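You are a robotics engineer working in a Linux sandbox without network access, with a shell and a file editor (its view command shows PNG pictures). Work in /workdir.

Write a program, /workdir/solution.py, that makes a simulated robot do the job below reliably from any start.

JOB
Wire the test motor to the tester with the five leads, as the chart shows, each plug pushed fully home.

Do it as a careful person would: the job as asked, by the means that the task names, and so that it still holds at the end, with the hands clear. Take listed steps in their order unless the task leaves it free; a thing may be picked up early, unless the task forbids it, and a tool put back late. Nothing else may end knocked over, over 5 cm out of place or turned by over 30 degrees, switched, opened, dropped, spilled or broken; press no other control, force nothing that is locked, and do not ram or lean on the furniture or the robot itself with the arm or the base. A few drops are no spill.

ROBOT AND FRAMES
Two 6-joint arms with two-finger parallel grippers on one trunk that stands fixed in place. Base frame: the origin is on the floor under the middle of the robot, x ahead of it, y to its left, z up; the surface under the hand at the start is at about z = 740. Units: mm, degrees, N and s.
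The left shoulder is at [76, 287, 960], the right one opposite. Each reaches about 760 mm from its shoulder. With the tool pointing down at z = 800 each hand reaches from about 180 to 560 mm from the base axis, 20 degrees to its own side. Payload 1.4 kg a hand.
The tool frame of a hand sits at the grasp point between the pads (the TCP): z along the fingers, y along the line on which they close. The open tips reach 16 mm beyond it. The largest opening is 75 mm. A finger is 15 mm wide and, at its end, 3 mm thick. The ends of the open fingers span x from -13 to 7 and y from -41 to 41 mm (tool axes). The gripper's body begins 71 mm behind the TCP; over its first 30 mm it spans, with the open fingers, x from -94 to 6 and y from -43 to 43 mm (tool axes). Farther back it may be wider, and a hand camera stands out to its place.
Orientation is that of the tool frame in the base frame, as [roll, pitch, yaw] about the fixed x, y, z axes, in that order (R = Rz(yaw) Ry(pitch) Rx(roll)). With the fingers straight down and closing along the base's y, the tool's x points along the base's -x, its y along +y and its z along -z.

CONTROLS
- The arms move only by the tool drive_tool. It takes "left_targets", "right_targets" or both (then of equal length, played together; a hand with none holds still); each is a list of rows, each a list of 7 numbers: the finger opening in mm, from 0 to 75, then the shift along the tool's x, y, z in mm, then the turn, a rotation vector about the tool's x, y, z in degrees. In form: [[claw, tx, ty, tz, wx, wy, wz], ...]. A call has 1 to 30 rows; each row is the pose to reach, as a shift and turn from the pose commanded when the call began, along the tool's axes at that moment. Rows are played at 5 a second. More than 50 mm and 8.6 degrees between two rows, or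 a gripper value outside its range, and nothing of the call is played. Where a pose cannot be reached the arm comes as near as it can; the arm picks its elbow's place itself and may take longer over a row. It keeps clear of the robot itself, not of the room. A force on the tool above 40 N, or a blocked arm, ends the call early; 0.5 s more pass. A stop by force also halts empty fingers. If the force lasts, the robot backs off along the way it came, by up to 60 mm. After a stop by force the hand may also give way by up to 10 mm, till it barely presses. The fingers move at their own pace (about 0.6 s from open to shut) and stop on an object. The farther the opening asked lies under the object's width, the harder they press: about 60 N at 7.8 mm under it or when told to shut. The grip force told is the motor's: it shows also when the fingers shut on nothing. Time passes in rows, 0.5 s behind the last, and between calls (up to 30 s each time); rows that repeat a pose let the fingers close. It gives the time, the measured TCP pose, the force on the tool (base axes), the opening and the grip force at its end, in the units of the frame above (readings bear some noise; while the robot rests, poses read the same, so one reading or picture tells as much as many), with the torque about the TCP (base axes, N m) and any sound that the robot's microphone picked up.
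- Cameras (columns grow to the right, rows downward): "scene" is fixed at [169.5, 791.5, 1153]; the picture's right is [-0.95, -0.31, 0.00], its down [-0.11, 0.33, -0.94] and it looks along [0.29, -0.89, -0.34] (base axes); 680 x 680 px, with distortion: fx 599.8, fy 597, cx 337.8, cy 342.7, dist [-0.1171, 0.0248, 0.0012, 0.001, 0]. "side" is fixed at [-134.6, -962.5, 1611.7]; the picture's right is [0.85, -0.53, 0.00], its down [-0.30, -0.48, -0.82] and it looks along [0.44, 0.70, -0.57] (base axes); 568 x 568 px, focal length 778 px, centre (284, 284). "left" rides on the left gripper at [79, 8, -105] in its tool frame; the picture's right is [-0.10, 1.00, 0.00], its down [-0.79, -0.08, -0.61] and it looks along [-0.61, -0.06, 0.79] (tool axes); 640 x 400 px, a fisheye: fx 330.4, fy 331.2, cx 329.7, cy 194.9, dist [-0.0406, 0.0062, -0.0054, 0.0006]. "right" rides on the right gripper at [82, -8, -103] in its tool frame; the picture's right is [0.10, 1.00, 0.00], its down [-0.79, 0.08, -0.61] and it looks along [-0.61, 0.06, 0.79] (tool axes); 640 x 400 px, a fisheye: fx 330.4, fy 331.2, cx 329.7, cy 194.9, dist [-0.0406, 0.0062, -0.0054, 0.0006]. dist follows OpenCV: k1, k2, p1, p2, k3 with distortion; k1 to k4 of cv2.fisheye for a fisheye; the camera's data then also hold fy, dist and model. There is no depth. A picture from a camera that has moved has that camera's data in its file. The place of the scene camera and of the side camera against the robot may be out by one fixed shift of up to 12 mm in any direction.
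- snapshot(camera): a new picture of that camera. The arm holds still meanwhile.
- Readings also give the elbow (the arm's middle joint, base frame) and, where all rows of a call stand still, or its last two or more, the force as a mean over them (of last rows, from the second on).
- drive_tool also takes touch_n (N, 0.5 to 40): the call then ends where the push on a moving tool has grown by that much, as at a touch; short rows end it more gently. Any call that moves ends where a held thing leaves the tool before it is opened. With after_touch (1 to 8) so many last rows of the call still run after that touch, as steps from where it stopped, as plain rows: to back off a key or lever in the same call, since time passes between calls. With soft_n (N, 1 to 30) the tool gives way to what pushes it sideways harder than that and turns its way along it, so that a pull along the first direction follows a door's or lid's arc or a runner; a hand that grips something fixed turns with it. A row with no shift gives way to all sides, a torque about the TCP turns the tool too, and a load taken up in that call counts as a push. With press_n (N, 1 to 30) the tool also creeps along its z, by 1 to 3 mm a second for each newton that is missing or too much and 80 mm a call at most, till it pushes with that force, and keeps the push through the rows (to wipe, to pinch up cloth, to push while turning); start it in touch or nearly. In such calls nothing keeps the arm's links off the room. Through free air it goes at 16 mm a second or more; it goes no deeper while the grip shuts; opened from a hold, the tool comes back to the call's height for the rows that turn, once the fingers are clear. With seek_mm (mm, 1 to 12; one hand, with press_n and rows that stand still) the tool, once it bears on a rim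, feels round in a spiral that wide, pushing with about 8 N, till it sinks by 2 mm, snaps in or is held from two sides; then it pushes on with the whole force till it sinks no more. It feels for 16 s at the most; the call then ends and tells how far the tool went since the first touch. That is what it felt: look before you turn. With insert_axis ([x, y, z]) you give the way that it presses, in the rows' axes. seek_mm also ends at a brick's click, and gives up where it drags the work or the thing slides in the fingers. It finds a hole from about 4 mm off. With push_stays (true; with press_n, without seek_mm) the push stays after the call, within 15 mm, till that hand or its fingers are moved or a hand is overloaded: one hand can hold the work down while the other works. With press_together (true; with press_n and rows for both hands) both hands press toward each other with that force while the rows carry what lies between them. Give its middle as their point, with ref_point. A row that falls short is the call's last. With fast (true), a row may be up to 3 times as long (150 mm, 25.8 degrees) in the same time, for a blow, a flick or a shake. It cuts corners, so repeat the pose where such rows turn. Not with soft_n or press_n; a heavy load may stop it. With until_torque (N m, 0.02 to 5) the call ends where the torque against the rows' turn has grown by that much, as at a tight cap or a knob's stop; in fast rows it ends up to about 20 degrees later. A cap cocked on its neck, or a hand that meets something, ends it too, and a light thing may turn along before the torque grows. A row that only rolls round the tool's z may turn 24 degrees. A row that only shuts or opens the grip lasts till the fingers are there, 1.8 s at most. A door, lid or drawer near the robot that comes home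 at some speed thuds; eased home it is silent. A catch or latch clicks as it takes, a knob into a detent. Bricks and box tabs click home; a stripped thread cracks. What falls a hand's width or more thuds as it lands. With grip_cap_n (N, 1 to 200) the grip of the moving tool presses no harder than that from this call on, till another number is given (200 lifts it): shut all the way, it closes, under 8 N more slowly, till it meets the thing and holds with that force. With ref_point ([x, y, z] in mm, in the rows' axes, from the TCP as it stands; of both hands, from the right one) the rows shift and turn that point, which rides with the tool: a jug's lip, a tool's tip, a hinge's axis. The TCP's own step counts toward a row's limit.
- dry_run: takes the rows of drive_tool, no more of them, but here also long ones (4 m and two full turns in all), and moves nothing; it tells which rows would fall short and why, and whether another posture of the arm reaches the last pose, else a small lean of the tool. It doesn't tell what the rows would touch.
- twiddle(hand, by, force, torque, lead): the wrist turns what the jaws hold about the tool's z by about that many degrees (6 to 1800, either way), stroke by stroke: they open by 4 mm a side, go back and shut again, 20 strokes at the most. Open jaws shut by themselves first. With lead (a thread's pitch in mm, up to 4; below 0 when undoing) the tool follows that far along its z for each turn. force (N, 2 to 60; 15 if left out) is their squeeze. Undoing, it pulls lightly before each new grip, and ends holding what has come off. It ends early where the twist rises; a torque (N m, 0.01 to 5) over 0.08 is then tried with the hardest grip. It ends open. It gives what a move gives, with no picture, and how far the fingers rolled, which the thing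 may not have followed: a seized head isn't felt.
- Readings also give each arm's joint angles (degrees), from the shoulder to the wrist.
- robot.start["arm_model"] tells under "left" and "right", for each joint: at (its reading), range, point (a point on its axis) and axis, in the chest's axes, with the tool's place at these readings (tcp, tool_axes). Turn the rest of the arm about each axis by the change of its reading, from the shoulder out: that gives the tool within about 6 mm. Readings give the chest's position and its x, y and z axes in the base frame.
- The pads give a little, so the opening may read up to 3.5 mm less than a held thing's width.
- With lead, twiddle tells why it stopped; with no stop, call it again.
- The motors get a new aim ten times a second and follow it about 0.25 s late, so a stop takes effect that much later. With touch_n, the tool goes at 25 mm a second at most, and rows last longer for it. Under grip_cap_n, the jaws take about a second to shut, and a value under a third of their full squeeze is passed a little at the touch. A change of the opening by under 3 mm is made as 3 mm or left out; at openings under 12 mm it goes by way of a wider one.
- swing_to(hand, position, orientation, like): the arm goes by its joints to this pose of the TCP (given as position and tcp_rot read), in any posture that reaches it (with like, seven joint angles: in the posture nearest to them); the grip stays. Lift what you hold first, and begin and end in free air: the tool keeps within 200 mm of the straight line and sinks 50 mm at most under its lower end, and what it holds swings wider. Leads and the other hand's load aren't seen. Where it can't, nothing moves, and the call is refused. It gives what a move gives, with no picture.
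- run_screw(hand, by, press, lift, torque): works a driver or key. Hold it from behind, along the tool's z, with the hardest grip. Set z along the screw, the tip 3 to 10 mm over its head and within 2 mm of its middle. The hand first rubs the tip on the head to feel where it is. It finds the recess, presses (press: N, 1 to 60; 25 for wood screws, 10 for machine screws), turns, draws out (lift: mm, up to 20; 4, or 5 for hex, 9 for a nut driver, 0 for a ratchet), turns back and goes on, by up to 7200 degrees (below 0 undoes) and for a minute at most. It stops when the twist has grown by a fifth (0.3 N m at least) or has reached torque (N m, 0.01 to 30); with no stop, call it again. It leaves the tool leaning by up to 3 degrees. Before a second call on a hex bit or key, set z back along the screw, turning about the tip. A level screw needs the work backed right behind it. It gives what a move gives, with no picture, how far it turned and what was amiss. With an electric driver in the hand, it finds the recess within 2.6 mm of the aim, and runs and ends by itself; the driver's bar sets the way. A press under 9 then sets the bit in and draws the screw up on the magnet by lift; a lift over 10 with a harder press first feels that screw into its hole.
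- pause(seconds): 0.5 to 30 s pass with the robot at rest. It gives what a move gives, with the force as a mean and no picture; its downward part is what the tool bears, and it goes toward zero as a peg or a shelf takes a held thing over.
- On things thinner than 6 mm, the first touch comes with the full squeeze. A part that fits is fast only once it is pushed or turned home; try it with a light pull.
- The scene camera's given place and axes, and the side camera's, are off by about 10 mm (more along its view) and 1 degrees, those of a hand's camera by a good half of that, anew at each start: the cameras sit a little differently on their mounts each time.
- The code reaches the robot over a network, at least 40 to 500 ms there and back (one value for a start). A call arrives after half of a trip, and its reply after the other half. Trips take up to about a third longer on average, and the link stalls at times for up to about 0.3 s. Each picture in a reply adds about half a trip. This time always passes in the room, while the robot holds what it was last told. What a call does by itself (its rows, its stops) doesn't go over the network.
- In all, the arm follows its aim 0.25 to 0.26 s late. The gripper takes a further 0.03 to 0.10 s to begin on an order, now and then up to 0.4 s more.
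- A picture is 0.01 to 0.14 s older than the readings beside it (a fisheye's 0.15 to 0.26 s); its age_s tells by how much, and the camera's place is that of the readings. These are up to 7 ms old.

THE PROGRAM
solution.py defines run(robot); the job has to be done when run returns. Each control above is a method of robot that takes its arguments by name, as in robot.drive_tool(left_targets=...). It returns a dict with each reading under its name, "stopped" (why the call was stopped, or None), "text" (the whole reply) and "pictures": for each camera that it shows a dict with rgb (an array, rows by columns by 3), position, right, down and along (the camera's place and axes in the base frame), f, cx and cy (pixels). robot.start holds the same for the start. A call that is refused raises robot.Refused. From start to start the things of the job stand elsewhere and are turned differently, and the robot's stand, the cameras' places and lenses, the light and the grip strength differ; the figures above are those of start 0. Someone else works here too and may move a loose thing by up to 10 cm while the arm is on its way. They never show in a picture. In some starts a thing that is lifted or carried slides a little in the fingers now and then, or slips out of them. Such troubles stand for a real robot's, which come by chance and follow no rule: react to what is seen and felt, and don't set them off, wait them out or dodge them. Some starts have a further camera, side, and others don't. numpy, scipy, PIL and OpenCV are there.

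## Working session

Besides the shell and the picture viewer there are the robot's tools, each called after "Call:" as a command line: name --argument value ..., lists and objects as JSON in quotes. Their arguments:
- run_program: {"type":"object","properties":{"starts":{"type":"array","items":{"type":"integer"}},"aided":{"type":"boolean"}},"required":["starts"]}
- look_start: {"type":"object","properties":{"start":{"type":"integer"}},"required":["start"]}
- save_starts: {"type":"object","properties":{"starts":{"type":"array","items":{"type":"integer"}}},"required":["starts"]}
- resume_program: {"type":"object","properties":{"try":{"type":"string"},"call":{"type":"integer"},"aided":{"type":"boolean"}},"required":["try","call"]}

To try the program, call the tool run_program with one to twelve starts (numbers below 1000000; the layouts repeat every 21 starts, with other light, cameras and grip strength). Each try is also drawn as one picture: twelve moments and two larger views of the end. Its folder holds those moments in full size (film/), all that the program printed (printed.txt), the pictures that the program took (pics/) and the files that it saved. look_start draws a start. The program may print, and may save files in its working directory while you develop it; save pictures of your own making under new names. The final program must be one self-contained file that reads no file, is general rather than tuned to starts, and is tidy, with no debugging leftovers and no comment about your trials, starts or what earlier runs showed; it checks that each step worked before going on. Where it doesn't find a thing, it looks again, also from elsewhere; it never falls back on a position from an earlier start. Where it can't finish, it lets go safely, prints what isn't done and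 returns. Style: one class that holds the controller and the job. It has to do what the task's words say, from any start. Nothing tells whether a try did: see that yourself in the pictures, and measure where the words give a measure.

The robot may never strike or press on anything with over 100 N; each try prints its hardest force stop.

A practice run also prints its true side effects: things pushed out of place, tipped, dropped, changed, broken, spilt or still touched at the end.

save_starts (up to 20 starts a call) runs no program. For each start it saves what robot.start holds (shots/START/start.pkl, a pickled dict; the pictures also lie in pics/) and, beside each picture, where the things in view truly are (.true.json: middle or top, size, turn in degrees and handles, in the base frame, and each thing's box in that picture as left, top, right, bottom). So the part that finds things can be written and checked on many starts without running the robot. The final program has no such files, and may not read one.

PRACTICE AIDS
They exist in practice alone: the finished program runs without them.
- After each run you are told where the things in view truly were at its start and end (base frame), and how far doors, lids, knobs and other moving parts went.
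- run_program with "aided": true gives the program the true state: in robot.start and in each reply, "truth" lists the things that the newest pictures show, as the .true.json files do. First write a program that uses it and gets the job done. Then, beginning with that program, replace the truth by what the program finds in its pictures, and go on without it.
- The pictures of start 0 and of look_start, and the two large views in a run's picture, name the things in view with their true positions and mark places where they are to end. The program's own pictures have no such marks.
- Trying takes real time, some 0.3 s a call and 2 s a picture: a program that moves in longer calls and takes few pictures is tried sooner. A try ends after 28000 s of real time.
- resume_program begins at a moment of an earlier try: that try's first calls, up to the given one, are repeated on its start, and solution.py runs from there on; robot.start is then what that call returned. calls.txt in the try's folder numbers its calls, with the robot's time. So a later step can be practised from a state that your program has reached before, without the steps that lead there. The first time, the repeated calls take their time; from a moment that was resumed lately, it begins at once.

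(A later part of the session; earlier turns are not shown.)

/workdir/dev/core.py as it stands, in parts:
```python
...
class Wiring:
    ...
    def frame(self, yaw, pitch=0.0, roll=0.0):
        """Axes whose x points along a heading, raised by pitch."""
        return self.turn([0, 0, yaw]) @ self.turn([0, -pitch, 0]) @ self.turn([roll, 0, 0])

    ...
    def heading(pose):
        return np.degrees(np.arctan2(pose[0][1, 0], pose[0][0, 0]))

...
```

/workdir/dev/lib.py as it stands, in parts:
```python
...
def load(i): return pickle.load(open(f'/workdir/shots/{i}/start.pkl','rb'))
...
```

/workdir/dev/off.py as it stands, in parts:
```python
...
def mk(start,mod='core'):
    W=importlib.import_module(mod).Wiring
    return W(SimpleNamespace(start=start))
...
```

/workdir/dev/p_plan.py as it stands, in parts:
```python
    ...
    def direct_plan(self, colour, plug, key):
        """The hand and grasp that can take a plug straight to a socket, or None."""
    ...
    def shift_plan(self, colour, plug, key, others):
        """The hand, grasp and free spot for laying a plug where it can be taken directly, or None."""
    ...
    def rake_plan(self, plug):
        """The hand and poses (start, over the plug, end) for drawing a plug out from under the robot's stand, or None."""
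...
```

```bash
cd /workdir/dev; cat p_job.py
```

```text
    # ------------------------------------------------------------------ survey

    def within_reach(self, hand, pose):
        """The pose, drawn towards the shoulder as far as the arm needs."""
        towards = self.unit(np.array([76, 287 if hand == "left" else -287, pose[1][2]]) - pose[1])
        nearer = ((pose[0], pose[1] + step * towards) for step in range(0, 161, 20))
        return next((pose for pose in nearer if self.margin(hand, pose) > 6), None)

    def visit(self, hand, pose, gap):
        """Take a hand to a viewpoint, or as near as it gets, and return its picture."""
        self.opening[hand], pose = gap, self.within_reach(hand, pose)
        if pose:
            self.travel(hand, pose)
        return self.look(hand)

    def viewpoint(self, hand, offset, yaw, tilt):
        """A pose before the tester for the left hand, or its mirror image before the motor for the right."""
        panel, side = ("tester", 1) if hand == "left" else ("motor", -1)
        return self.tool(side * yaw, tilt), self.panels[panel][1] + np.multiply(offset, [1, side, 1])

    def find_panels(self):
        for x, y in ((300, 0), (300, 110), (300, -110), (370, 0), (260, 50)):
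            places = {"left": (x, y + 130, 925.0), "right": (x, y - 190, 925.0)}
            order = self.HANDS if y >= 0 else self.HANDS[::-1]
            views = {hand: self.visit(hand, (self.tool(0, 45), np.array(places[hand])), 0) for hand in order}
            views = [views[hand] for hand in self.HANDS]
            for panel, pair in zip(self.PANELS, (views, views[::-1])):
                pose = self.panels.get(panel) or self.find_panel(pair[0], panel) or self.find_panel(pair[1], panel)
                if pose:
                    self.panels[panel] = pose
            if len(self.panels) == 2:
                for view in views:
                    self.sight(view, 20)
                return
        raise Unfinished("the sockets of the tester and the motor were not found")

    def survey(self):
        """Calibrate hands and arms, find the panels and copy their labels."""
        for hand in self.HANDS:
            view = self.view(hand, self.robot.start["pictures"][hand])
            self.balance(view)
            self.calibrate_mount(view)
        self.find_panels()
        for offset, yaw, tilt, reach in (((-75, 0, 110), 0, 30, 20), ((-140, 0, 160), 0, 20, 14),
                                         ((-120, 130, 70), -35, 38, 14), ((-50, 0, 62), 0, 50, 12)):
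            for hand in self.HANDS:
                self.sight(self.visit(hand, self.viewpoint(hand, offset, yaw, tilt), 75), reach)
            if {key[0] for _, seen in self.sightings for key in seen} != set(self.PANELS):
                raise Unfinished("the sockets could not be measured")
            self.calibrate_arms()
        for view, seen in self.sightings[::-1]:
            for panel in self.PANELS:
                if panel == self.PANELS[self.HANDS.index(view.hand)] and sum(key[0] == panel for key in seen) >= 3:
                    self.copy_labels(view, panel)
        if len(self.labels) < 10:
            raise Unfinished("the sockets' labels could not be read")

    def study_chart(self):
        """Look at the chart with the fingers open and shut, so that they hide none of it."""
        for offset, yaw, tilt in (((-100, 0, 200), -15, 62), ((-140, 40, 170), -20, 66), ((-80, -20, 230), -10, 55)):
            for hand in self.HANDS:
                views = [self.visit(hand, self.viewpoint(hand, offset, yaw, tilt), 75)]
                self.grip(hand, 0)
                self.chart = self.read_chart(views + [self.look(hand)])
                if self.chart:
                    return
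        raise Unfinished("the chart could not be read")

    # ------------------------------------------------------------------ finding and taking plugs

    def vacant(self, colour):
        return [key for key in self.chart[colour] if key not in self.filled]

    def loose_plugs(self, view, colour):
        """Plugs of a colour that a picture shows lying on the bench, as (quality, pose); a clear one rates about 2.5."""
        plugs, seated = [], [self.socket(*key) - [15, 0, 0] for key in self.filled if self.filled[key] == colour]
        for likeness, plug in self.lying_plugs(view, colour):
            score, plug = self.search_plug(view, colour, plug, range(-4, 5), range(-2, 3), [0], yaws=range(-8, 9, 4))
            plug, found = self.fit_plug(view, colour, plug, (2, 1, 1, 1, 4))
            level = self.on_level(view, self.project(view, plug[1]), self.SOCKET_Z)
            doubts = sum(name == colour and np.linalg.norm(plug[1] - place) < 25 for name, place in self.phantoms)
            quality = likeness + score + found - 0.25 * doubts - (np.linalg.norm(plug[1] - self.camera(view)[1]) - 350) / 800
            if quality > 1.5 and all(np.linalg.norm(level - seat) > 22 for seat in seated):
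                plugs.append((quality, self.facing(view, colour, plug)))
        return plugs

    def facing(self, view, colour, plug):
        """The plug's pose, turned round if the cable shows at its front."""
        return (plug[0] @ self.frame(180), plug[1]) if self.cable_lead(view, colour, plug) < -10 else plug

    def scan(self, first, thorough):
        """Look over the bench for loose plugs, as (colour, pose): for all of them if thorough, else for some."""
        found = {colour: [] for colour in self.chart if self.vacant(colour)}
        clutter = {colour: [np.zeros((0, 2))] for colour in self.COLOURS}
        for offset, tilt, gap in self.OVERVIEWS:
            for hand in sorted(self.HANDS, key=lambda hand: hand != first):
                view = self.visit(hand, self.viewpoint(hand, offset, 0, tilt), gap)
                for colour, plugs in found.items():
                    merged = []
                    for quality, plug in sorted(plugs + self.loose_plugs(view, colour), key=lambda entry: -entry[0]):
                        if all(np.linalg.norm(plug[1] - other[1]) > 45 for _, other in merged):
                            merged.append((quality, plug))
                    found[colour] = merged[:len(self.vacant(colour))]
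                for colour, points in clutter.items():
                    spots = self.on_level(view, np.argwhere(self.mask(view.rgb, colour))[:, ::-1], self.TABLE + 3)
                    points.append(spots[np.linalg.norm(spots - self.camera(view)[1], axis=1) < 440, :2])
            sure = [(colour, plug) for colour, plugs in found.items() for quality, plug in plugs if quality > 2.1]
            if len(sure) >= (10 - len(self.filled) if thorough else 1):
                break
        self.clutter = {colour: np.unique(np.round(np.vstack(points) / 4), axis=0) * 4 for colour, points in clutter.items()}
        self.note("scan", *["%s %.2f %s" % (c, q, self.describe(c, p)) for c, plugs in found.items() for q, p in plugs])
        return [(colour, plug) for colour, plugs in found.items() for _, plug in plugs] if thorough or not sure else sure

    def park(self, hand):
        pose = self.tool(0, 10), np.array([260, 480 if hand == "left" else -480, 960.0])
        if np.linalg.norm(self.pose(hand)[1] - pose[1]) > 30:
            self.travel(hand, pose)

    def spot_plug(self, hand, colour, expected):
        """Measure from close by the plug that lies about where one is expected; None if there is none."""
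        view = self.look(hand)
        score, plug = self.search_plug(view, colour, expected, np.arange(-27, 28, 1.5), range(-16, 17), [0], yaws=range(-20, 21, 5))
        plug, found = self.fit_plug(view, colour, plug, (5, 3, 3, 1, 4), (3, 3, 2, 2))
        self.note("spot %.2f %.2f %.0f" % (score, found, self.cable_lead(view, colour, plug)), self.describe(colour, plug))
        if score < 0.42 or found < 0.35:
            self.phantoms.append((colour, expected[1]))
            return None
        plug = self.facing(view, colour, plug)
        return self.frame(self.heading(plug)), plug[1]

    def take(self, hand, colour, plug, grasp):
        """From above a lying plug, close the fingers on it and lift it; returns its pose in the tool frame, or None."""
        pose = self.grasp_pose(plug, grasp)
        goal = above = self.raised(pose, 17)
        for _ in range(3):
            self.ease(hand, goal)
            miss = self.twist(self.pose(hand), above)
            if abs(miss[:3] @ pose[0][:, 1]) < 1.7 and np.linalg.norm(miss[:2]) < 4:
                break
            goal = self.shifted(goal, 0.5 * miss)
        self.ease(hand, self.raised(pose, -7), 5)
        self.note("down", self.twist(pose, self.pose(hand)))
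        gap = self.grip(hand, 0)
        held = self.gripped(self.pose(hand), plug)
        self.note("gap", gap, self.describe_held(held))
        if not self.GRIP_GAP[0] < gap < self.GRIP_GAP[1]:
            self.grip(hand, grasp.gap)
            held = None
        self.ease(hand, self.raised(pose, self.HOVER))
        return held

    def gripped(self, tool, plug):
        """A plug's pose in the tool frame once the pads have centred and straightened it."""
        R, p = self.compose(self.inverse(tool), plug)
        axis = self.unit(R[:, 0] * [1, 0, 1])
        return np.c_[axis, [0, 1, 0], np.cross(axis, [0, 1, 0])], p * [1, 0, 1]

    def held_plug(self, view, colour, held, refine=False):
        """A plug's pose in the fingers, measured anew if it has slid; None if it has gone."""
        if view.gap < self.GRIP_GAP[0] - 1:
            return None
        plug = self.compose(view.tool, held)
        if refine:
            plug = self.search_plug(view, colour, plug, [0], (-0.7, 0, 0.7), np.arange(-4, 4.1, 0.5))[1]
            plug = self.fit_plug(view, colour, plug, (2.5, 0.7, 1.5, 0.6, 1.5))[0]
        stayed = self.search_plug(view, colour, plug, [0], (-0.4, 0, 0.4), (-0.4, 0, 0.4))[0]
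        slid, other = self.search_plug(view, colour, plug, (-6, 0, 6), (-0.7, 0, 0.7), np.arange(-9, 9.1, 0.6), range(-30, 31, 3))
        if slid > stayed + 0.09:
            plug = self.fit_plug(view, colour, other, (3, 0.7, 1.5, 2, 1.5))[0]
        held = self.compose(self.inverse(view.tool), plug)
        if refine or slid > stayed + 0.05:
            self.note("held %.2f %.2f" % (stayed, slid), self.describe_held(held))
        return held if max(stayed, slid) > 0.33 else None

    def lay_down(self, hand, held, pose):
        self.travel(hand, self.raised(pose, self.HOVER), held)
        self.ease(hand, self.raised(pose, -2), 6)
        self.grip(hand, 26)
        self.ease(hand, self.raised(pose, self.HOVER))

    def rake(self, colour, plug):
        """Draw a plug away from the robot's stand under the fingertips; returns the hand that was used, or None."""
        plan = self.rake_plan(plug)
        if not plan:
            return None
        hand, poses = plan
        self.note("RAKE", colour, hand, poses[1][1])
        self.park(self.other(hand))
        self.opening[hand] = 14
        self.travel(hand, (poses[0][0], poses[0][1] + [25, 0, 15]))
        self.realign(hand)
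        plug = self.spot_plug(hand, colour, plug)
        plan = plug and self.rake_plan(plug)
        if plan and plan[0] == hand:
            start, over, end = plan[1]
            self.ease(hand, start)
            self.ease(hand, self.raised(over, -4), 6)
            self.note("over", self.twist(over, self.pose(hand)))
            self.glide(hand, (self.aim[hand][0], self.aim[hand][1] + end[1] - over[1]), 6)
            self.note("raked", self.twist(end, self.pose(hand)))
            self.ease(hand, self.raised(end, self.HOVER))
        return hand

    # ------------------------------------------------------------------ plugging in

    def new_task(self, hand, colour, key, held):
        """A plug on its way into a socket; bias is the hand's error as seen, lead what its commands have to add."""
        return SimpleNamespace(hand=hand, colour=colour, key=key, held=held, bias=np.zeros(6), lead=np.zeros(6))

    def tool_pose(self, task):
        return self.shifted(self.pose(task.hand), task.bias)

    def tip(self, task):
        """The held plug's tip from its socket's mouth, in the panel's axes."""
        R, p = self.compose(self.tool_pose(task), task.held)
        return (p + (self.HALF + self.PIN) * R[:, 0] - self.socket(*task.key)) @ self.panels[task.key[0]][0]

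    def sight_panel(self, task, reach):
        """Take a picture and let the panel's marks correct where the hand is thought to be."""
        view = self.look(task.hand)
        view.tool = self.tool_pose(task)
        view.marks = self.locate(view, task.key[0], reach, task.held)
        task.bias = self.twist(self.pose(task.hand), view.tool)
        return view

    def sight_plug(self, task, reach):
        """Measure hand and plug before the socket; tells whether the plug still sits well enough in the fingers."""
        view = self.sight_panel(task, reach)
        held = self.held_plug(view, task.colour, task.held)
        if not held:
            return False
        task.held, home = held, self.at_socket(task.key, held, (self.PIN, 0, 0))
        self.note("sight", len(view.marks), task.key in view.marks, "tip", self.tip(task), "bias", task.bias,
                  self.describe(task.colour, self.compose(view.tool, task.held)))
        R, p = self.compose(self.inverse(self.ready()), held)
        return abs(self.turned(R)[1]) < 9 and p[2] > -4.8 and self.clearance([home], 12)[0] > -4

    def aim_turns(self, task, offset):
        return self.turns_to(task.hand, self.shifted(self.at_socket(task.key, task.held, offset), task.lead - task.bias))

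    def run_up(self, task, offset):
        """Come up to the socket from behind, each joint turning one way only, so that friction acts alike every time."""
        turns = self.aim_turns(task, offset)
        run = turns - self.aim_turns(task, offset - [15, 0, 0])
        drag, run = np.sign(run) * self.FRICTION, np.sign(run) * np.maximum(np.abs(run), 1)
        back = self.moved(task.hand, turns - run - drag)
        forth = [self.moved(task.hand, turns - run * share + drag) for share in (0.8, 0.6, 0.4, 0.2, 0, 0, 0)]
        self.drive(task.hand, self.line(self.aim[task.hand], back, 12) + [back] * 2 + forth)

    def press(self, task, side, stages, step, hold=1):
        """Push the plug through stages of (depth, force); the soft joints are commanded past by what the force bends them."""
        hand, rows = task.hand, [self.aim[task.hand]]
        drag = np.sign(self.aim_turns(task, [-3, *side]) - self.aim_turns(task, [-18, *side])) * self.FRICTION
        for depth, force in stages:
            turns, push = self.aim_turns(task, [depth, *side]), force * self.panels[task.key[0]][0][:, 0]
            (R, _), jacobian = self.chain(hand, self.joints(hand) + turns)
            lever = R @ (task.held[1] + (self.HALF + self.PIN) * task.held[0][:, 0])
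            torques = np.degrees(jacobian[:3]).T @ push + jacobian[3:].T @ np.cross(lever, push)
            rows += self.line(rows[-1], self.moved(hand, turns + drag + torques / self.STIFFNESS), step)
        self.drive(hand, rows[1:] + rows[-1:] * hold)
        self.note("press", stages[-1], "tip", self.tip(task), "SNAP" * self.snapped)
        return self.tip(task)

    def relax(self, hand):
        """Take the load off the arm, leaving the hand where it is."""
        if np.linalg.norm(self.aim[hand][1] - self.reading(hand)[1]) > 1:
            self.glide(hand, self.reading(hand), 30)

    def find_hole(self, task):
        """Line the pin up by sight and feel for the hole; tells whether the pin went in."""
        for probe in self.PROBES:
            offset = np.array([-3, probe[0], probe[1] + 0.3])
            for _ in range(4):
                self.run_up(task, offset)
                if not self.sight_plug(task, 8):
                    return False
                miss = self.tip(task) - offset
                if np.hypot(*miss[1:]) < 0.8 and abs(miss[0]) < 3:
                    break
                task.lead += 0.8 * self.twist(self.tool_pose(task), self.at_socket(task.key, task.held, offset))
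            touch = self.press(task, offset[1:], ((3, 1), (6, 3.5)), 5.5)[0]
            depth = self.press(task, offset[1:], ((8, 5), (12, 8)), 8, 2)[0]
            if depth > 7 and depth - touch > 4.5 or depth > 13 or self.snapped:
                return True
            self.relax(task.hand)
        return False

    def push_home(self, task, forces):
        """One firm push along the line that the pin has taken."""
        tip = self.tip(task)
        self.press(task, tip[1:] + [0, 1], [(min(tip[0] + force / 4, 22), force) for force in forces], 45, 3)
        self.relax(task.hand)

    def seated_plug(self, task):
        """Stand back from a socket and measure its plug: (gap to the panel, pose), or None if there is none."""
        R, mouth = self.panels[task.key[0]][0], self.socket(*task.key)
        tool = self.tool(self.heading((R, mouth)), 20)
        back = tool, mouth + R @ [-38, 0, 45] - tool @ self.FINGERTIP
        task.held = None
        if np.linalg.norm(self.pose(task.hand)[1] - back[1]) > 75 or self.pose(task.hand)[1][2] > back[1][2] - 25:
            self.travel(task.hand, back)
        else:
            self.glide(task.hand, self.moved(task.hand, self.turns_to(task.hand, back)), 14)
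            self.drive(task.hand, [self.aim[task.hand]])
        view, home = self.sight_panel(task, 10), (R, mouth - self.HALF * R[:, 0])
        score, plug = self.search_plug(view, task.colour, home, np.arange(-16, 3.1, 0.5), (-0.7, 0, 0.7), [0])
        plug = self.fit_plug(view, task.colour, plug, (2, 0.5, 0.3, 0.5, 1))[0]
        gap = (home[1] - plug[1]) @ R[:, 0]
        self.note("seat", task.key, len(view.marks), "%.2f" % score, gap, self.describe(task.colour, plug))
        return (gap, plug) if score > 0.42 else None

    def secure(self, task):
        """See that a socket's plug is fully home, and take hold again to push it there if it is not; tells whether it is."""
        for attempt in range(4):
            seen = self.seated_plug(task)
            if not seen:
                del self.filled[task.key]
                return False
            gap, plug = seen
            if gap < 2.7 or attempt == 3:
                return gap < 2.7
            self.realign(task.hand)
            task.lead = np.zeros(6)
            for rise in (17, 17, -1):
                pose = self.at_socket(task.key, self.ready(), (self.PIN - gap, 0, rise))
                self.ease(task.hand, self.shifted(pose, -task.bias), 6)
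            if self.grip(task.hand, 0) > self.GRIP_GAP[0]:
                task.held = self.gripped(self.tool_pose(task), plug)
                self.push_home(task, (2, 4, 8, 12, 16, 20, 24, 24 + 2 * attempt))
            self.grip(task.hand, 26)

    def insert(self, task):
        """Carry a held plug to its socket and push it in; tells whether it has been left there."""
        self.travel(task.hand, self.at_socket(task.key, task.held, (-25, 0, 3)), task.held)
        self.realign(task.hand)
        self.snapped = False
        if self.sight_plug(task, 14) and self.find_hole(task):
            self.push_home(task, (12, 16, 20, 24))
            if self.snapped or self.sight_plug(task, 8) and self.tip(task)[0] > 7:
                self.grip(task.hand, 26)
                self.filled[task.key] = task.colour
                return True
        self.relax(task.hand)
        R, p = self.pose(task.hand)
        for _ in range(3):
            self.ease(task.hand, (R, p - [25 + max(self.tip(task)[0], -25), 0, 0]))
            if self.tip(task)[0] < -12:
                break
            p = p - [20, 0, 0]
        return False

    # ------------------------------------------------------------------ the job

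    def other(self, hand):
        return self.HANDS[hand == "left"]

    def destination(self, colour, plug, plugs):
        """The socket for a plug: of a lead's two loose ends, the one on the tester's side goes to the tester."""
        keys = self.vacant(colour)
        sides = [other[1][1] for name, other in plugs if name == colour and other is not plug]
        divide = sides[0] if sides else np.mean([self.socket(*key)[1] for key in keys])
        return max(keys, key=lambda key: np.sign(plug[1][1] - divide) * self.socket(*key)[1])

    def nearness(self, plug):
        """How far a plug lies from the bench under the sockets, where plugged leads would cover it."""
        local = np.array([(plug[1] - p) @ R for R, p in self.panels.values()])
        return np.hypot(np.maximum(-62 - local[:, 0], 0), np.maximum(np.abs(local[:, 1]) - 135, 0)).min()

    def plan(self, colour, plug, key, others):
        """How to go on with a plug: straight to its socket if that can be done, else to a better place on the bench."""
        direct = self.direct_plan(colour, plug, key)
        blocking = self.nearness(plug) == 0 and any(self.nearness(other) == 0 for other in others)
        if direct and not blocking and self.failures[key] % 3 != 2:
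            return direct
        return self.shift_plan(colour, plug, key, others) or direct

    def work_on(self, colour, plug, key, others):
        """Plug one end in, or else move it to where that can be done next; returns the hand that was used, or None."""
        hand = None
        for _ in range(4):
            plan = self.plan(colour, plug, key, others)
            if not plan:
                self.failures[key] += 1
                return self.rake(colour, plug) or hand
            hand, grasp = plan.hand, plan.grasp
            self.note("PLAN", colour, key, hand, vars(grasp), plan.spot and (plan.spot[1], self.heading(plan.spot)))
            self.park(self.other(hand))
            self.opening[hand] = grasp.gap
            self.travel(hand, self.raised(self.grasp_pose(plug, grasp), self.HOVER))
            self.realign(hand)
            expected, plug = plug, self.spot_plug(hand, colour, plug)
            if not plug:
                break
            pose, change = self.grasp_pose(plug, grasp), self.twist(expected, plug)
            if (np.linalg.norm(change[:3]) < 18 and abs(change[5]) < 12 and self.margin(hand, pose) > 1
                    and self.clearance([pose], grasp.gap)[0] > -6):
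                if self.carry(plan, colour, plug, key):
                    return hand
                break
        self.failures[key] += 1
        return hand

    def carry(self, plan, colour, plug, key):
        """Take the plug under the hand and bring it where the plan says; tells whether it got there."""
        hand, grasp = plan.hand, plan.grasp
        held = self.take(hand, colour, plug, grasp)
        if not held:
            return False
        if plan.spot:
            self.lay_down(hand, held, self.grasp_pose(plan.spot, grasp))
            self.failures[key] += self.failures[key] % 3 == 2
            return True
        task = self.new_task(hand, colour, key, self.held_plug(self.look(hand), colour, held, True))
        if task.held and self.insert(task):
            self.secure(task)
            return key in self.filled
        if self.state[hand + "_finger_gap"] > 2:
            self.lay_down(hand, held, self.grasp_pose(plug, grasp))
        return False

    def inspect(self):
        """Look at every plug once more, and push home any that has come loose; returns the sockets that are not done."""
        hand, undone = None, [key for keys in self.chart.values() for key in keys]
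        for key in sorted(self.filled, key=lambda key: self.socket(*key)[1]):
            if not hand or self.socket_margin(hand, key) < 20:
                hand = max(self.HANDS, key=lambda hand: self.socket_margin(hand, key))
                self.park(self.other(hand))
                self.opening[hand] = 26
            if self.secure(self.new_task(hand, self.filled[key], key, None)):
                undone.remove(key)
        self.park(hand or "left")
        return undone

    def wire(self, hand="left"):
        """Plug in one end after another; returns the sockets that are not done."""
        thorough = True
        for _ in range(45):
            if len(self.filled) == 10:
                undone = self.inspect()
                if len(self.filled) == 10:
                    return undone
            self.note("MARK", hand)
            plugs = self.scan(hand, thorough)
            jobs = [(colour, plug, self.destination(colour, plug, plugs)) for colour, plug in plugs]
            jobs.sort(key=lambda job: (self.failures[job[2]] // 3, self.nearness(job[1])))
            used = None
            for colour, plug, key in jobs:
                used = self.failures[key] < 12 and self.work_on(colour, plug, key, [p for _, p in plugs if p is not plug])
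                if used:
                    break
            if thorough and not used:
                break
            hand, thorough = used or hand, not used or self.failures[key] > 2
        return self.inspect()
```

```bash
cd /workdir/dev; cat p_plan.py p_chart.py dbg.py exp.py build.sh t_plan.py off.py
```

```text
    # ------------------------------------------------------------------ planning

    def hull(self, gap):
        """Points on the hand, in tool axes, and the room that each of them needs."""
        edges = [((6.5, 3, 16), (-4.5, 3, 16), -2), ((-4.5, 3, 16), (-13, 3, 6), -1), ((6.5, 6, -2), (6.5, 8, -13), 0),
                 ((-20, 4, -2), (-42, 8, -27), 0), ((-42, 8, -27), (-70, 16, -46), 0), ((6.5, 12, -24), (6.5, 25, -55), 3),
                 ((6.5, 25, -55), (-70, 20, -58), 0)]
        edges = [(np.add(a, [0, gap / 2, 0]), np.add(b, [0, gap / 2, 0]), room) for a, b, room in edges]
        edges += [((6, 43, -71), (-80, 43, -71), 6), ((-94, 43, -71), (-94, 0, -71), 0), ((6, 43, -101), (-94, 43, -101), 6),
                  ((6, 43, -71), (6, 0, -71), 6), ((-44, 0, -120), (-44, 0, -220), 42), ((20, 8, -108), (55, 8, -108), 14),
                  ((79, 8, -105), (79, 0, -105), 22)]
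        rows = np.vstack([np.linspace([*a, room], [*b, room], int(np.linalg.norm(np.subtract(a, b)) / 14) + 2)
                          for a, b, room in edges])
        rows = np.vstack([rows, rows * [1, -1, 1, 1]])
        return rows[:, :3], rows[:, 3]

    def front(self):
        return min((pose[1][0] for pose in self.panels.values()), default=np.inf)

    def obstacles(self):
        """Boxes that the hands keep out of, as (pose, low corner, high corner)."""
        boxes = [((np.eye(3), np.zeros(3)), (-300, -600, 782), (self.stand_edge, 600, 857))]
        for panel, pose in self.panels.items():
            boxes += [(pose, low, high) for low, high in self.BOXES[panel]]
        return boxes + [((self.panels[panel][0], self.socket(panel, index)), (-48, -8, -45), (0, 8, 8))
                        for panel, index in self.filled]

    def clearance(self, poses, gap, held=None):
        """For each tool pose, the room left beyond what the hand and a held plug need."""
        points, room = self.hull(gap)
        if held:
            points = np.vstack([points, held[1] + np.outer([-15, 0, 15, 27], held[0][:, 0])])
            room = np.r_[room, 7, 7, 7, 6]
        world = np.array([points @ R.T + p for R, p in poses])
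        distance = np.where(points[:, 2] < -20, world[..., 2] - self.TABLE, np.inf)
        for (R, p), low, high in self.obstacles():
            local = (world - p) @ R
            beyond = np.maximum(low - local, local - high)
            distance = np.minimum(distance, np.linalg.norm(np.maximum(beyond, 0), axis=-1) + np.minimum(beyond.max(axis=-1), 0))
        return (distance - room).min(axis=1)

    def grasp_pose(self, plug, grasp):
        """Tool pose that has a lying plug between the pads and the fingertips on the bench."""
        R = self.tool(self.heading(plug) + grasp.swivel, grasp.tilt, grasp.roll)
        lowest = min(R[2] @ [x, y, 16] for x in (6.5, -4.5) for y in (9.5, -9.5))
        pad = np.array([1, grasp.slide, (lowest + self.RADIUS - R[2, 0] - R[2, 1] * grasp.slide) / R[2, 2]])
        return R, plug[1] + grasp.along * plug[0][:, 0] - R @ pad

    def grasp_gap(self, grasp):
        skew = np.radians(abs((grasp.swivel + 90) % 180 - 90))
        return 2 * self.RADIUS / np.cos(skew) + 13 * np.tan(skew) + 10

    def crowding(self, colour, pose, gap):
        """How much of the other leads lies where the fingertips come down."""
        R, p = pose
        others = np.vstack([points for name, points in self.clutter.items() if name != colour])
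        offsets = others - (p + R @ [1, 0, 13])[:2]
        across = self.unit(R[:2, 1])
        return np.sum((np.abs(offsets @ across) < gap / 2 + 5) & (np.abs(offsets @ [-across[1], across[0]]) < 9))

    def grasps(self, colour, plug, direct):
        """Ways to take a plug, best first; a direct one holds it ready for its socket."""
        if direct:
            choices = itertools.product((0, 12, -12, 24, -24), [self.TILT], (0, 10, -10), [0], [-7.4])
        else:
            swivels = [flip + skew for flip in (0, 180) for skew in (0, 25, -25, 50, -50)]
            tilts = self.TILT, 15, -10, -30
            choices = [*itertools.product(swivels, tilts, (0, 12, -12, 24, -24), (0, 5, -5), [0]),
                       *itertools.product(swivels, tilts, [0], [0], (8, -8))]
        options = [SimpleNamespace(swivel=s, tilt=t, roll=r, slide=d, along=a) for s, t, r, d, a in choices]
        for grasp in options:
            grasp.gap = self.grasp_gap(grasp)
            pose = self.grasp_pose(plug, grasp)
            grasp.room = self.clearance([pose, self.raised(pose, self.HOVER)], grasp.gap).min()
            grasp.cost = (0.6 * (grasp.gap - 23) + 0.5 * abs(grasp.roll) + abs(grasp.slide) + 0.05 * abs(grasp.tilt - 15)
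                          + 0.2 * abs(grasp.along) * (not direct) + 1.5 * max(0, 8 - grasp.room)
                          + 0.4 * self.crowding(colour, pose, grasp.gap))
        return sorted((grasp for grasp in options if grasp.room > 0), key=lambda grasp: grasp.cost)

    def raised(self, pose, height):
        return pose[0], pose[1] + height * self.UP

    def margin(self, hand, *poses):
        """Degrees left to the nearest joint limit over some true poses."""
        least = 90.0
        for pose in poses:
            least = min(least, self.solve(hand, pose)[1])
            if least < 0:
                break
        return least

    def ready(self):
        """A plug's pose in the tool frame after a direct grasp."""
        F = self.tool(0, self.TILT).T
        return F, self.FINGERTIP + F @ [9.3, 0, 6.0]

    def at_socket(self, key, held, offset, pitch=0.0, yaw=0.0):
        """Tool pose that puts a held plug's tip at an offset from a socket's mouth."""
        R = self.panels[key[0]][0]
        axes = R @ self.frame(yaw, pitch)
        tip = self.socket(*key) + R @ np.asarray(offset, float)
        return self.compose((axes, tip - (self.HALF + self.PIN) * axes[:, 0]), self.inverse(held))

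    def socket_margin(self, hand, key):
        return self.margin(hand, *(self.at_socket(key, self.ready(), (depth, 0, 0)) for depth in (25, -25)))

    def direct_plan(self, colour, plug, key):
        """The hand and grasp that can take a plug straight to a socket, or None."""
        plans, grasps = [], self.grasps(colour, plug, True)
        for hand in self.HANDS:
            spare = self.socket_margin(hand, key)
            for grasp in grasps if spare > 14 else []:
                pose = self.grasp_pose(plug, grasp)
                margin = self.margin(hand, pose, self.raised(pose, self.HOVER))
                if margin > 4:
                    cost = grasp.cost + 0.5 * max(0, 30 - spare) + 0.5 * max(0, 10 - margin)
                    plans.append(SimpleNamespace(hand=hand, grasp=grasp, spot=None, cost=cost))
                    break
        return min(plans, key=lambda plan: plan.cost, default=None)

    def free_spots(self, colour, plug, key, others):
        """Poses on the bench from which a plug could be taken straight to a socket, nearest first."""
        spots, clutter = [], np.vstack([points for name, points in self.clutter.items() if name != colour])
        inward = -np.sign(plug[1][1] - np.mean([pose[1][1] for pose in self.panels.values()]))
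        for x, dy, turn in itertools.product(np.arange(self.front() - 90, 250, -20), (0, 30, -30, 60, -60, 100, -100),
                                             (0, 30, 60, 90)):
            yaw = self.heading(plug) * (1 - turn / max(abs(self.heading(plug)), turn + 1))
            spot = self.frame(yaw), np.array([x, plug[1][1] + inward * dy, self.LYING_Z])
            if x > self.front() - 260 and all(np.linalg.norm(spot[1] - other[1]) > 50 for other in others):
                axis = spot[1][:2] + np.outer([-15, 0, 15], spot[0][:2, 0])
                room = np.linalg.norm(clutter[:, None] - axis, axis=2).min(initial=30)
                spots.append((0.1 * np.linalg.norm(spot[1] - plug[1]) + 0.1 * turn + max(0, 22 - room), spot))
        for _, spot in sorted(spots, key=lambda spot: spot[0]):
            plan = self.direct_plan(colour, spot, key)
            if plan and plan.cost < 11:
                yield spot

    def shift_plan(self, colour, plug, key, others):
        """The hand, grasp and free spot for laying a plug where it can be taken directly, or None."""
        takes = ((hand, grasp) for grasp in self.grasps(colour, plug, False) for hand in self.HANDS
                 if self.margin(hand, *(self.raised(self.grasp_pose(plug, grasp), h) for h in (0, self.HOVER))) > 6)
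        takes = list(itertools.islice(takes, 16))
        skip = (self.failures[key] // 2 * 3) % max(len(takes), 1)
        spots = list(itertools.islice(self.free_spots(colour, plug, key, others), 6 if takes else 0))
        for (hand, grasp), spot in itertools.product(takes[skip:] + takes[:skip], spots):
            pose = self.grasp_pose(spot, grasp)
            if self.clearance([pose], grasp.gap)[0] > 5 and self.margin(hand, pose, self.raised(pose, self.HOVER)) > 3:
                return SimpleNamespace(hand=hand, grasp=grasp, spot=spot)
        return None

    def rake_plan(self, plug):
        """The hand and poses (start, over the plug, end) for drawing a plug out from under the robot's stand, or None."""
        hands = self.HANDS if plug[1][1] > 0 else self.HANDS[::-1]
        for behind, tilt, yaw, hand in itertools.product((20, 15, 10), (-28, -35), (0, 15, -15), hands):
            R, outward = self.tool(yaw, tilt), self.frame(yaw)[:, 0]
            over = R, plug[1] - behind * outward - R @ [-4.5, 0, 16]
            poses = (R, over[1] - 45 * R[:, 2]), over, (R, over[1] + 70 * outward)
            if plug[1][0] < self.stand_edge + 50 and self.clearance(poses, 14).min() > 0 and self.margin(hand, *poses) > 4:
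                return hand, poses
        return None

    # ------------------------------------------------------------------ labels and chart

    def copy_labels(self, view, panel):
        """Keep a flat picture of each label that the view shows whole."""
        for index in range(5):
            key = panel, index, "label"
            pixels = self.project(view, self.face((self.panels[panel][0], self.mark(key)), self.LABEL_WIDTH[panel], 10, 2))
            if key not in self.labels and self.sample(self.clear_view(view), pixels).mean() > 0.85:
                flat = self.sample(view.grey, pixels)
                self.labels[key] = (flat - flat.min()) / np.ptp(flat)

    def lettering(self, ink):
        """A word's ink, stretched to a standard size and scaled for correlation."""
        ink = np.clip((ink - np.median(ink)) / (np.percentile(ink, 97) - np.median(ink)), 0.25, 1).astype(np.float32) - 0.25
        spots = np.moveaxis(np.indices(ink.shape), 0, 2).reshape(-1, 2)[:, ::-1]
        middle = np.average(spots, axis=0, weights=ink.ravel())
        spread = np.sqrt(np.average((spots - middle) ** 2, axis=0, weights=ink.ravel()))
        grid = np.stack(np.meshgrid(np.linspace(-2.2, 2.2, 96), np.linspace(-2.2, 2.2, 24)), axis=-1)
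        word = cv2.GaussianBlur(self.sample(ink, middle + spread * grid), (0, 0), 1.0).ravel()
        return self.unit(word - word.mean())

    def read_chart(self, views):
        """The two sockets of each lead, by matching the chart's words with the panels' labels; or None."""
        middle = np.mean([p for _, p in self.panels.values()], axis=0) + [220, 0, 250]
        grid = self.face((np.eye(3), middle), 400, 220, 1)
        flat = np.full(grid.shape, 255, np.float32)
        for view in views[::-1]:
            pixels = self.project(view, grid)
            clear = self.sample(cv2.erode(self.past_hand(view), np.ones((9, 9))), pixels) > 0.99
            flat[clear] = self.sample(view.rgb, pixels)[clear]
        flat = flat / cv2.blur(cv2.dilate(flat, np.ones((31, 31))), (21, 21)) * 255
        boxes = {}
        for colour in self.COLOURS:
            stats = cv2.connectedComponentsWithStats(self.mask(flat, colour).astype(np.uint8))[2][1:]
            boxes[colour] = [box[:4] for box in stats if 90 < box[2] < 260 and 0.06 < box[3] / box[2] < 0.25]
        if not all(boxes.values()):
            return None
        usual = np.median([box for found in boxes.values() for box in found], axis=0)
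        words = {panel: [] for panel in self.PANELS}
        for found in boxes.values():
            left, top, width, height = min(found, key=lambda box: np.abs(box - usual)[[0, 2]].sum())
            if abs(left - usual[0]) + abs(width - usual[2]) > 0.15 * width:
                return None
            for panel, span in zip(self.PANELS, ((-0.72, -0.03), (1.03, 1.35))):
                grid = np.meshgrid(left + width * np.linspace(*span, 120), top + height / 2 + width * np.linspace(-0.14, 0.09, 40))
                words[panel].append(self.lettering(-self.sample(flat, np.stack(grid, axis=-1), 255).mean(axis=2)))
        sockets = []
        for panel, sign in zip(self.PANELS, (1, -1)):
            labels = [self.lettering(sign * self.labels[panel, index, "label"]) for index in range(5)]
            match = np.array(words[panel]) @ np.array(labels).T
            rows, order = linear_sum_assignment(-match)
            self.match = getattr(self, "match", []) + [match]
            if match[rows, order].min() < 0.6:
                return None
            sockets.append([(panel, int(index)) for index in order])
        return dict(zip(self.COLOURS, zip(*sockets)))


import pickle, time, copy, glob
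np.set_printoptions(precision=1, suppress=True, linewidth=170)
A = np.array
class Spy:
    def __init__(s, robot):
        s.r = robot; s.start = robot.start; s.Refused = robot.Refused; s.n = 0; s.log = []; s.truth = robot.start.get('truth'); s.w = None; s.ck = {}
    def __getattr__(s, name):
        def call(**k):
            if s.w is not None: aim = copy.deepcopy(s.w.aim)
            r = getattr(s.r, name)(**k); s.n += 1
            if 'truth' in r and r['truth']: s.truth = r['truth']
            s.log.append((s.n, name, k, {a: b for a, b in r.items() if a != 'pictures'}, aim if s.w is not None else None))
            return r
        return call
    def mark(s, tag, quiet=False, **extra):
        d = {k: v for k, v in s.w.__dict__.items() if k not in ('robot', 'sightings') and not callable(v)}
        d['state'] = {k: v for k, v in d['state'].items() if k != 'pictures'}
        s.ck[s.n] = pickle.dumps((d, extra)); quiet or print('MARK', s.n, tag)
    def restore(s, run, n):
        d, extra = pickle.loads(pickle.load(open('/workdir/runs/%s/ck.pkl' % run, 'rb'))[n])
        w = Wiring.__new__(Wiring); w.__dict__.update(d); w.robot = s; w.sightings = []; s.w = w; s.n = n
        return w, extra
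    def plug(s, colour, near):
        if not s.truth: return None
        T = s.truth['things'] if isinstance(s.truth, dict) else s.truth
        ts = [t for t in T if t['name'] == colour + ' plug']
        if not ts: return None
        t = min(ts, key=lambda t: np.linalg.norm(np.array(t['centre']) - near))
        return t['centre'], t['tilt']
    def save(s):
        pickle.dump(s.log, open('log.pkl', 'wb')); pickle.dump(s.ck, open('ck.pkl', 'wb'))
def st(w, h, tag=''):
    r = w.state; R, p = w.reading(h)
    print(' #%d %s %s t=%.0f read' % (w.robot.n, tag, h[0], r['time_s']), p, 'aim-read', w.aim[h][1] - p, 'F', r.get(h + '_mean force', r[h + '_wrist_force']), 'gap', r[h + '_finger_gap'], (r['stopped'] or '')[:60], r.get('sound') or '')
def ang(R):
    a = R[:, 0]; return np.degrees([np.arctan2(a[1], a[0]), np.arcsin(a[2])])
LOG=[]
def _note(self,*a):
    r=self.robot if hasattr(self,'robot') else None
    if not isinstance(r,Spy): return
    if a[0]=='MARK': r.mark('',hand=a[1],quiet=True)
    f=lambda x: '%.1f'%x if isinstance(x,float) else str({k:(round(float(v),1)) for k,v in x.items()}) if isinstance(x,dict) else str(x)
    LOG.append('#%d '%r.n+' '.join(f(x) for x in a))
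    open('notes.txt','a').write(LOG[-1]+'\n')
def _describe(self,colour,plug):
    t=self.robot.plug(colour,plug[1]) if isinstance(getattr(self,'robot',None),Spy) else None
    c=plug[1]+2*plug[0][:,0]; a=ang(plug[0])
    return '(%.0f %.0f %.0f y%.0f p%.1f)'%(*c,*a)+(' T(%.0f %.0f %.0f t%d)'%(*t[0],t[1]) if t else '')
def _dheld(self,held):
    F=self.tool(0,38).T; return '%s %s'%(F.T@(held[1]-self.FINGERTIP),ang(F.T@held[0]))
Wiring.note=_note; Wiring.describe=_describe; Wiring.describe_held=_dheld
def run(robot):
    robot=Spy(robot); w=Wiring(robot); robot.w=w
    try:
        w.survey()
        w.note([len(s) for v,s in w.sightings],['%.1f'%np.abs(w.mark_misses(v,s)).max() for v,s in w.sightings],w.panels['tester'][1][:2],w.panels['motor'][1][:2],'%.1f %.1f'%(w.heading(w.panels['tester']),w.heading(w.panels['motor'])),'edge %.0f'%w.stand_edge)
        w.study_chart(); w.note(w.chart.items(),[m.round(2).tolist() for m in w.match])
        print('undone',w.wire(),dict(w.failures))
    except Unfinished as e: print(e)
    finally:
        print(len(w.filled),'filled'); robot.save()
#!/bin/bash
cd /workdir/dev
cat core.py p_chart.py p_plan.py p_job.py dbg.py > full.py
cat full.py ${1:-exp.py} > ../solution.py
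python3 -c "import full"
from off import *
import time
L=pickle.load(open('layouts.pkl','rb')); P=pickle.load(open('panels.pkl','rb'))
chart={'brown':(0,1),'blue':(1,0),'green':(2,4),'red':(3,3),'yellow':(4,2)}
for k in map(int,sys.argv[1:]):
    w=mk(load(k),'full'); w.clutter=np.zeros((0,2))
    w.panels={'tester':(np.eye(3),np.array([P[k][0],P[k][1],785.])),'motor':(np.eye(3),np.array([P[k][0],P[k][1]-273,785.]))}
    pl=[(c,(w.frame(h),np.array([p[0],p[1],746.5]))) for c,p,h in L[k][1]]
    out=[]; t=time.time()
    for c,p in pl:
        key=('tester',chart[c][0]) if p[0][1,0]>0 else ('motor',chart[c][1])
        d=w.direct_plan(p,key)
        if d: out.append('%s%s%d/%d'%('' if (d[1]=='left')==(key[0]=='tester') else 'x',d[1][0],d[2].swivel,d[2].roll))
        else:
            s=w.shift_plan(p,key,[q for _,q in pl if q is not p])
            out.append('[%s %d,%d: '%(c,p[1][0]-P[k][0],p[1][1])+('%s sw%d t%d r%d s%d ->%d,%d,%d]'%(s[0][0],s[1].swivel,s[1].tilt,s[1].roll,s[1].slide,s[2][1][0]-P[k][0],s[2][1][1],w.heading(s[2])) if s else 'NONE]'))
    print(k,P[k],'%.0fs'%(time.time()-t),*out)
import sys,importlib; sys.path.insert(0,'/workdir/dev')
from lib import *
from mont import mont
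from types import SimpleNamespace
np.set_printoptions(precision=2,suppress=True,linewidth=170)
def mk(start,mod='core'):
    W=importlib.import_module(mod).Wiring
    return W(SimpleNamespace(start=start))
def spy(w):
    """record the outline of the last fit"""
    f=w.fit; w.drawn=[]
    def g(view,outline,sigma,reaches,*a,**k):
        x,found=f(view,outline,sigma,reaches,*a,**k)[:2]
        w.drawn.append((w.project(view,outline(x)[0](x)),found)); return x,found
    w.fit=g
def draw(view,items,z=4,box=None,size=(110,110)):
    if box is None:
        c=np.vstack([i[0] for i in items]); c=(c.min(0)+c.max(0))/2
    else: c=np.array(box,float)
    im=crop((255*(np.clip(view.rgb,0,255)/255)**.8).astype(np.uint8)[:,:,::-1].copy(),c[0],c[1],size[0],size[1],z)
    for px,fd in items:
        for q,f in zip(px,fd):
            u=(q-c+np.array(size)/2)*z
            cv2.circle(im,(int(u[0]*16),int(u[1]*16)),20,(255,255,255) if f else (255,0,255),-1,cv2.LINE_AA,4)
    return im[::-1,::-1].copy()
def replay(run,mod='core'):
    """yields (w, call number, picture file, view) for each snapshot of a run"""
    import os
    d=sorted(glob.glob('/workdir/runs/%s*'%run))[-1]; s=int(d.split('start')[-1].split('_')[0])
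    log=pickle.load(open(d+'/log.pkl','rb'))
    start=load(s); w=mk(start,mod)
    fs=sorted([f[:-4] for f in glob.glob(d+'/pics/*.png') if int(os.path.basename(f).split('_')[0])>0],key=lambda f:int(os.path.basename(f).split('_')[0]))
    return w,start,log,fs
def views(run,mod='core'):
    """w, list of (call, view, picture, file) with offsets zero"""
    w,start,log,fs=replay(run,mod)
    for h in w.HANDS:
        v=w.view(h,start['pictures'][h]); w.balance(v); w.calibrate_mount(v)
    out=[]; fs=list(fs)
    for e in log:
        n,name,k,r=e[:4]
        if name=='snapshot':
            f=fs.pop(0); p=pic(f)
            if k['camera'] in w.HANDS: v=w.view(k['camera'],p); v.state=w.state; v.truth=r.get('truth'); v.n=n; v.file=f; out.append(v)
        elif 'left_position' in r: w.state=r
    return w,out
def restore(run,tag=-1,mod='full'):
    d=sorted(glob.glob('/workdir/runs/%s*'%run))[-1]; ck=pickle.load(open(d+'/ck.pkl','rb'))
    n=tag if tag in ck else sorted(ck)[tag]
    dd,extra=pickle.loads(ck[n]); W=importlib.import_module(mod).Wiring
    w=W.__new__(W); w.__dict__.update(dd); w.sightings=[]; return w,extra
def u8(a): return np.clip(a,0,255).astype(np.uint8)[...,::-1].copy()
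```

```bash
cd /workdir/dev; cat > t_plan.py <<'EOF'
from off import *
import time
L=pickle.load(open('layouts.pkl','rb')); P=pickle.load(open('panels.pkl','rb'))
chart={'brown':(0,1),'blue':(1,0),'green':(2,4),'red':(3,3),'yellow':(4,2)}
for k in map(int,sys.argv[1:]):
    w=mk(load(k),'full'); w.clutter={c:np.zeros((0,2)) for c in chart}
    w.panels={'tester':(np.eye(3),np.array([P[k][0],P[k][1],785.])),'motor':(np.eye(3),np.array([P[k][0],P[k][1]-273,785.]))}
    pl=[(c,(w.frame(h),np.array([p[0],p[1],746.5]))) for c,p,h in L[k][1]]
    out=[]; t=time.time()
    for c,p in pl:
        key=('tester',chart[c][0]) if p[0][1,0]>0 else ('motor',chart[c][1])
        d=w.direct_plan(c,p,key)
        if d: out.append('%s%s%d/%d'%('' if (d.hand=='left')==(key[0]=='tester') else 'x',d.hand[0],d.grasp.swivel,d.grasp.roll))
        else:
            s=w.shift_plan(c,p,key,[q for _,q in pl if q is not p])
            r=None if s else w.rake_plan(p)
            out.append('[%s %d,%d: '%(c,p[1][0]-P[k][0],p[1][1])+('%s sw%d t%d r%d s%d ->%d,%d,%d]'%(s.hand[0],s.grasp.swivel,s.grasp.tilt,s.grasp.roll,s.grasp.slide,s.spot[1][0]-P[k][0],s.spot[1][1],w.heading(s.spot)) if s else 'RAKE %s]'%r[0] if r else 'NONE]'))
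    print(k,P[k],'%.0fs'%(time.time()-t),*out)
EOF
bash build.sh; (python3 t_plan.py 0 1 2 3 4 5 7 8 9 10 > /tmp/a.txt 2>&1 &  python3 t_plan.py 11 12 13 14 15 16 17 18 19 > /tmp/b.txt 2>&1; wait); cat /tmp/a.txt /tmp/b.txt
```

```text
0 (532, 85) 3s l0/0 r0/0 [blue -249,81: r sw0 t15 r0 s0 ->-230,81,53] r0/0 l-12/0 r24/0 l0/0 r12/0 l0/0 r0/0
1 (532, 35) 1s l0/0 r24/0 xr0/0 r0/0 xr-12/-10 [green -4,-410: r sw0 t-10 r0 s0 ->-90,-440,-85] xr0/0 r0/0 xr0/0 r0/0
2 (432, -15) 2s xr0/0 r12/10 [blue -253,103: RAKE left] r-24/-10 xr0/0 r0/0 xr0/0 [red -231,-338: r sw155 t-30 r0 s0 ->-170,-338,-113] xr0/0 r0/0
3 (482, 35) 2s xr0/0 r0/0 xr0/0 [blue -279,-350: r sw155 t-30 r0 s5 ->-230,-350,-98] xr0/0 r0/0 xr12/10 [red -299,-443: r sw0 t15 r-24 s-5 ->-230,-443,-94] xr0/0 r0/0
4 (482, 85) 0s l-24/-10 r0/0 l0/0 xl0/0 xr0/0 r0/0 xr0/0 r0/0 xr0/0 r0/0
5 (432, 35) 1s xr0/0 r12/0 [blue -247,184: l sw180 t15 r-24 s-5 ->-130,184,90] [blue -253,-364: RAKE right] xr-12/-10 r0/0 xr0/0 r0/0 xr0/0 r0/0
7 (532, 185) 2s l0/0 xl0/0 l-24/0 r0/0 l-24/0 r12/0 l0/0 r24/0 [yellow -23,322: l sw0 t-30 r0 s0 ->-90,322,90] r24/0
8 (532, 135) 1s l0/0 xl0/0 l-24/0 r0/0 l-12/0 r24/10 l0/0 r24/0 xr0/0 r0/0
9 (532, 85) 1s l0/0 r12/0 l0/0 xl0/0 l-12/0 r12/0 xr0/0 r0/0 l0/0 r12/0
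10 (482, 35) 0s l0/0 r12/0 xr0/0 r0/0 xr0/-10 r0/0 l0/0 r24/0 xr0/0 r12/10
11 (432, -15) 1s xr-12/-10 r12/0 xr24/10 [blue -239,-469: r sw0 t15 r-24 s-5 ->-170,-469,-92] xr0/0 r12/0 xr0/0 r0/0 xr0/0 r0/0
12 (532, -15) 0s xr0/0 r0/0 xr0/0 r0/0 xr0/0 r12/10 xr-12/-10 r0/0 xr0/0 r0/0
13 (532, 85) 0s l-12/-10 r12/10 l-24/10 r0/0 l-24/-10 r0/0 xr0/0 r0/0 xr-12/0 r0/0
14 (532, 35) 1s l-24/0 [brown -10,-330: r sw0 t38 r24 s5 ->-90,-330,-81] xr0/0 r0/0 xr-12/-10 r12/0 xr0/0 r0/0 xr0/0 r0/0
15 (482, 85) 2s l-24/0 r0/0 xr0/0 r0/0 l-24/-10 r24/10 l0/0 [red -186,-184: l sw0 t15 r0 s0 ->-190,-184,-72] l-12/0 r12/0
16 (532, 35) 1s l-24/-10 [brown -13,-332: r sw0 t15 r24 s5 ->-90,-332,-85] xr0/0 r0/0 xr0/0 r24/0 xr0/0 r12/0 xr0/0 r0/0
17 (482, 185) 1s l0/0 xl0/0 [blue -248,267: l sw0 t15 r0 s0 ->-230,267,90] xl0/0 l-12/0 r24/0 l0/0 xl0/0 xr0/0 xl0/0
18 (532, 35) 1s l-12/0 r0/0 xr0/0 r12/0 l-12/0 [green -13,-292: r sw0 t15 r24 s5 ->-90,-262,-85] l0/0 r12/0 xr0/0 r0/0
19 (482, 185) 0s l0/0 xl0/0 l0/0 r0/0 l-12/-10 r12/0 l0/0 xl0/0 l-12/0 xl0/0
```

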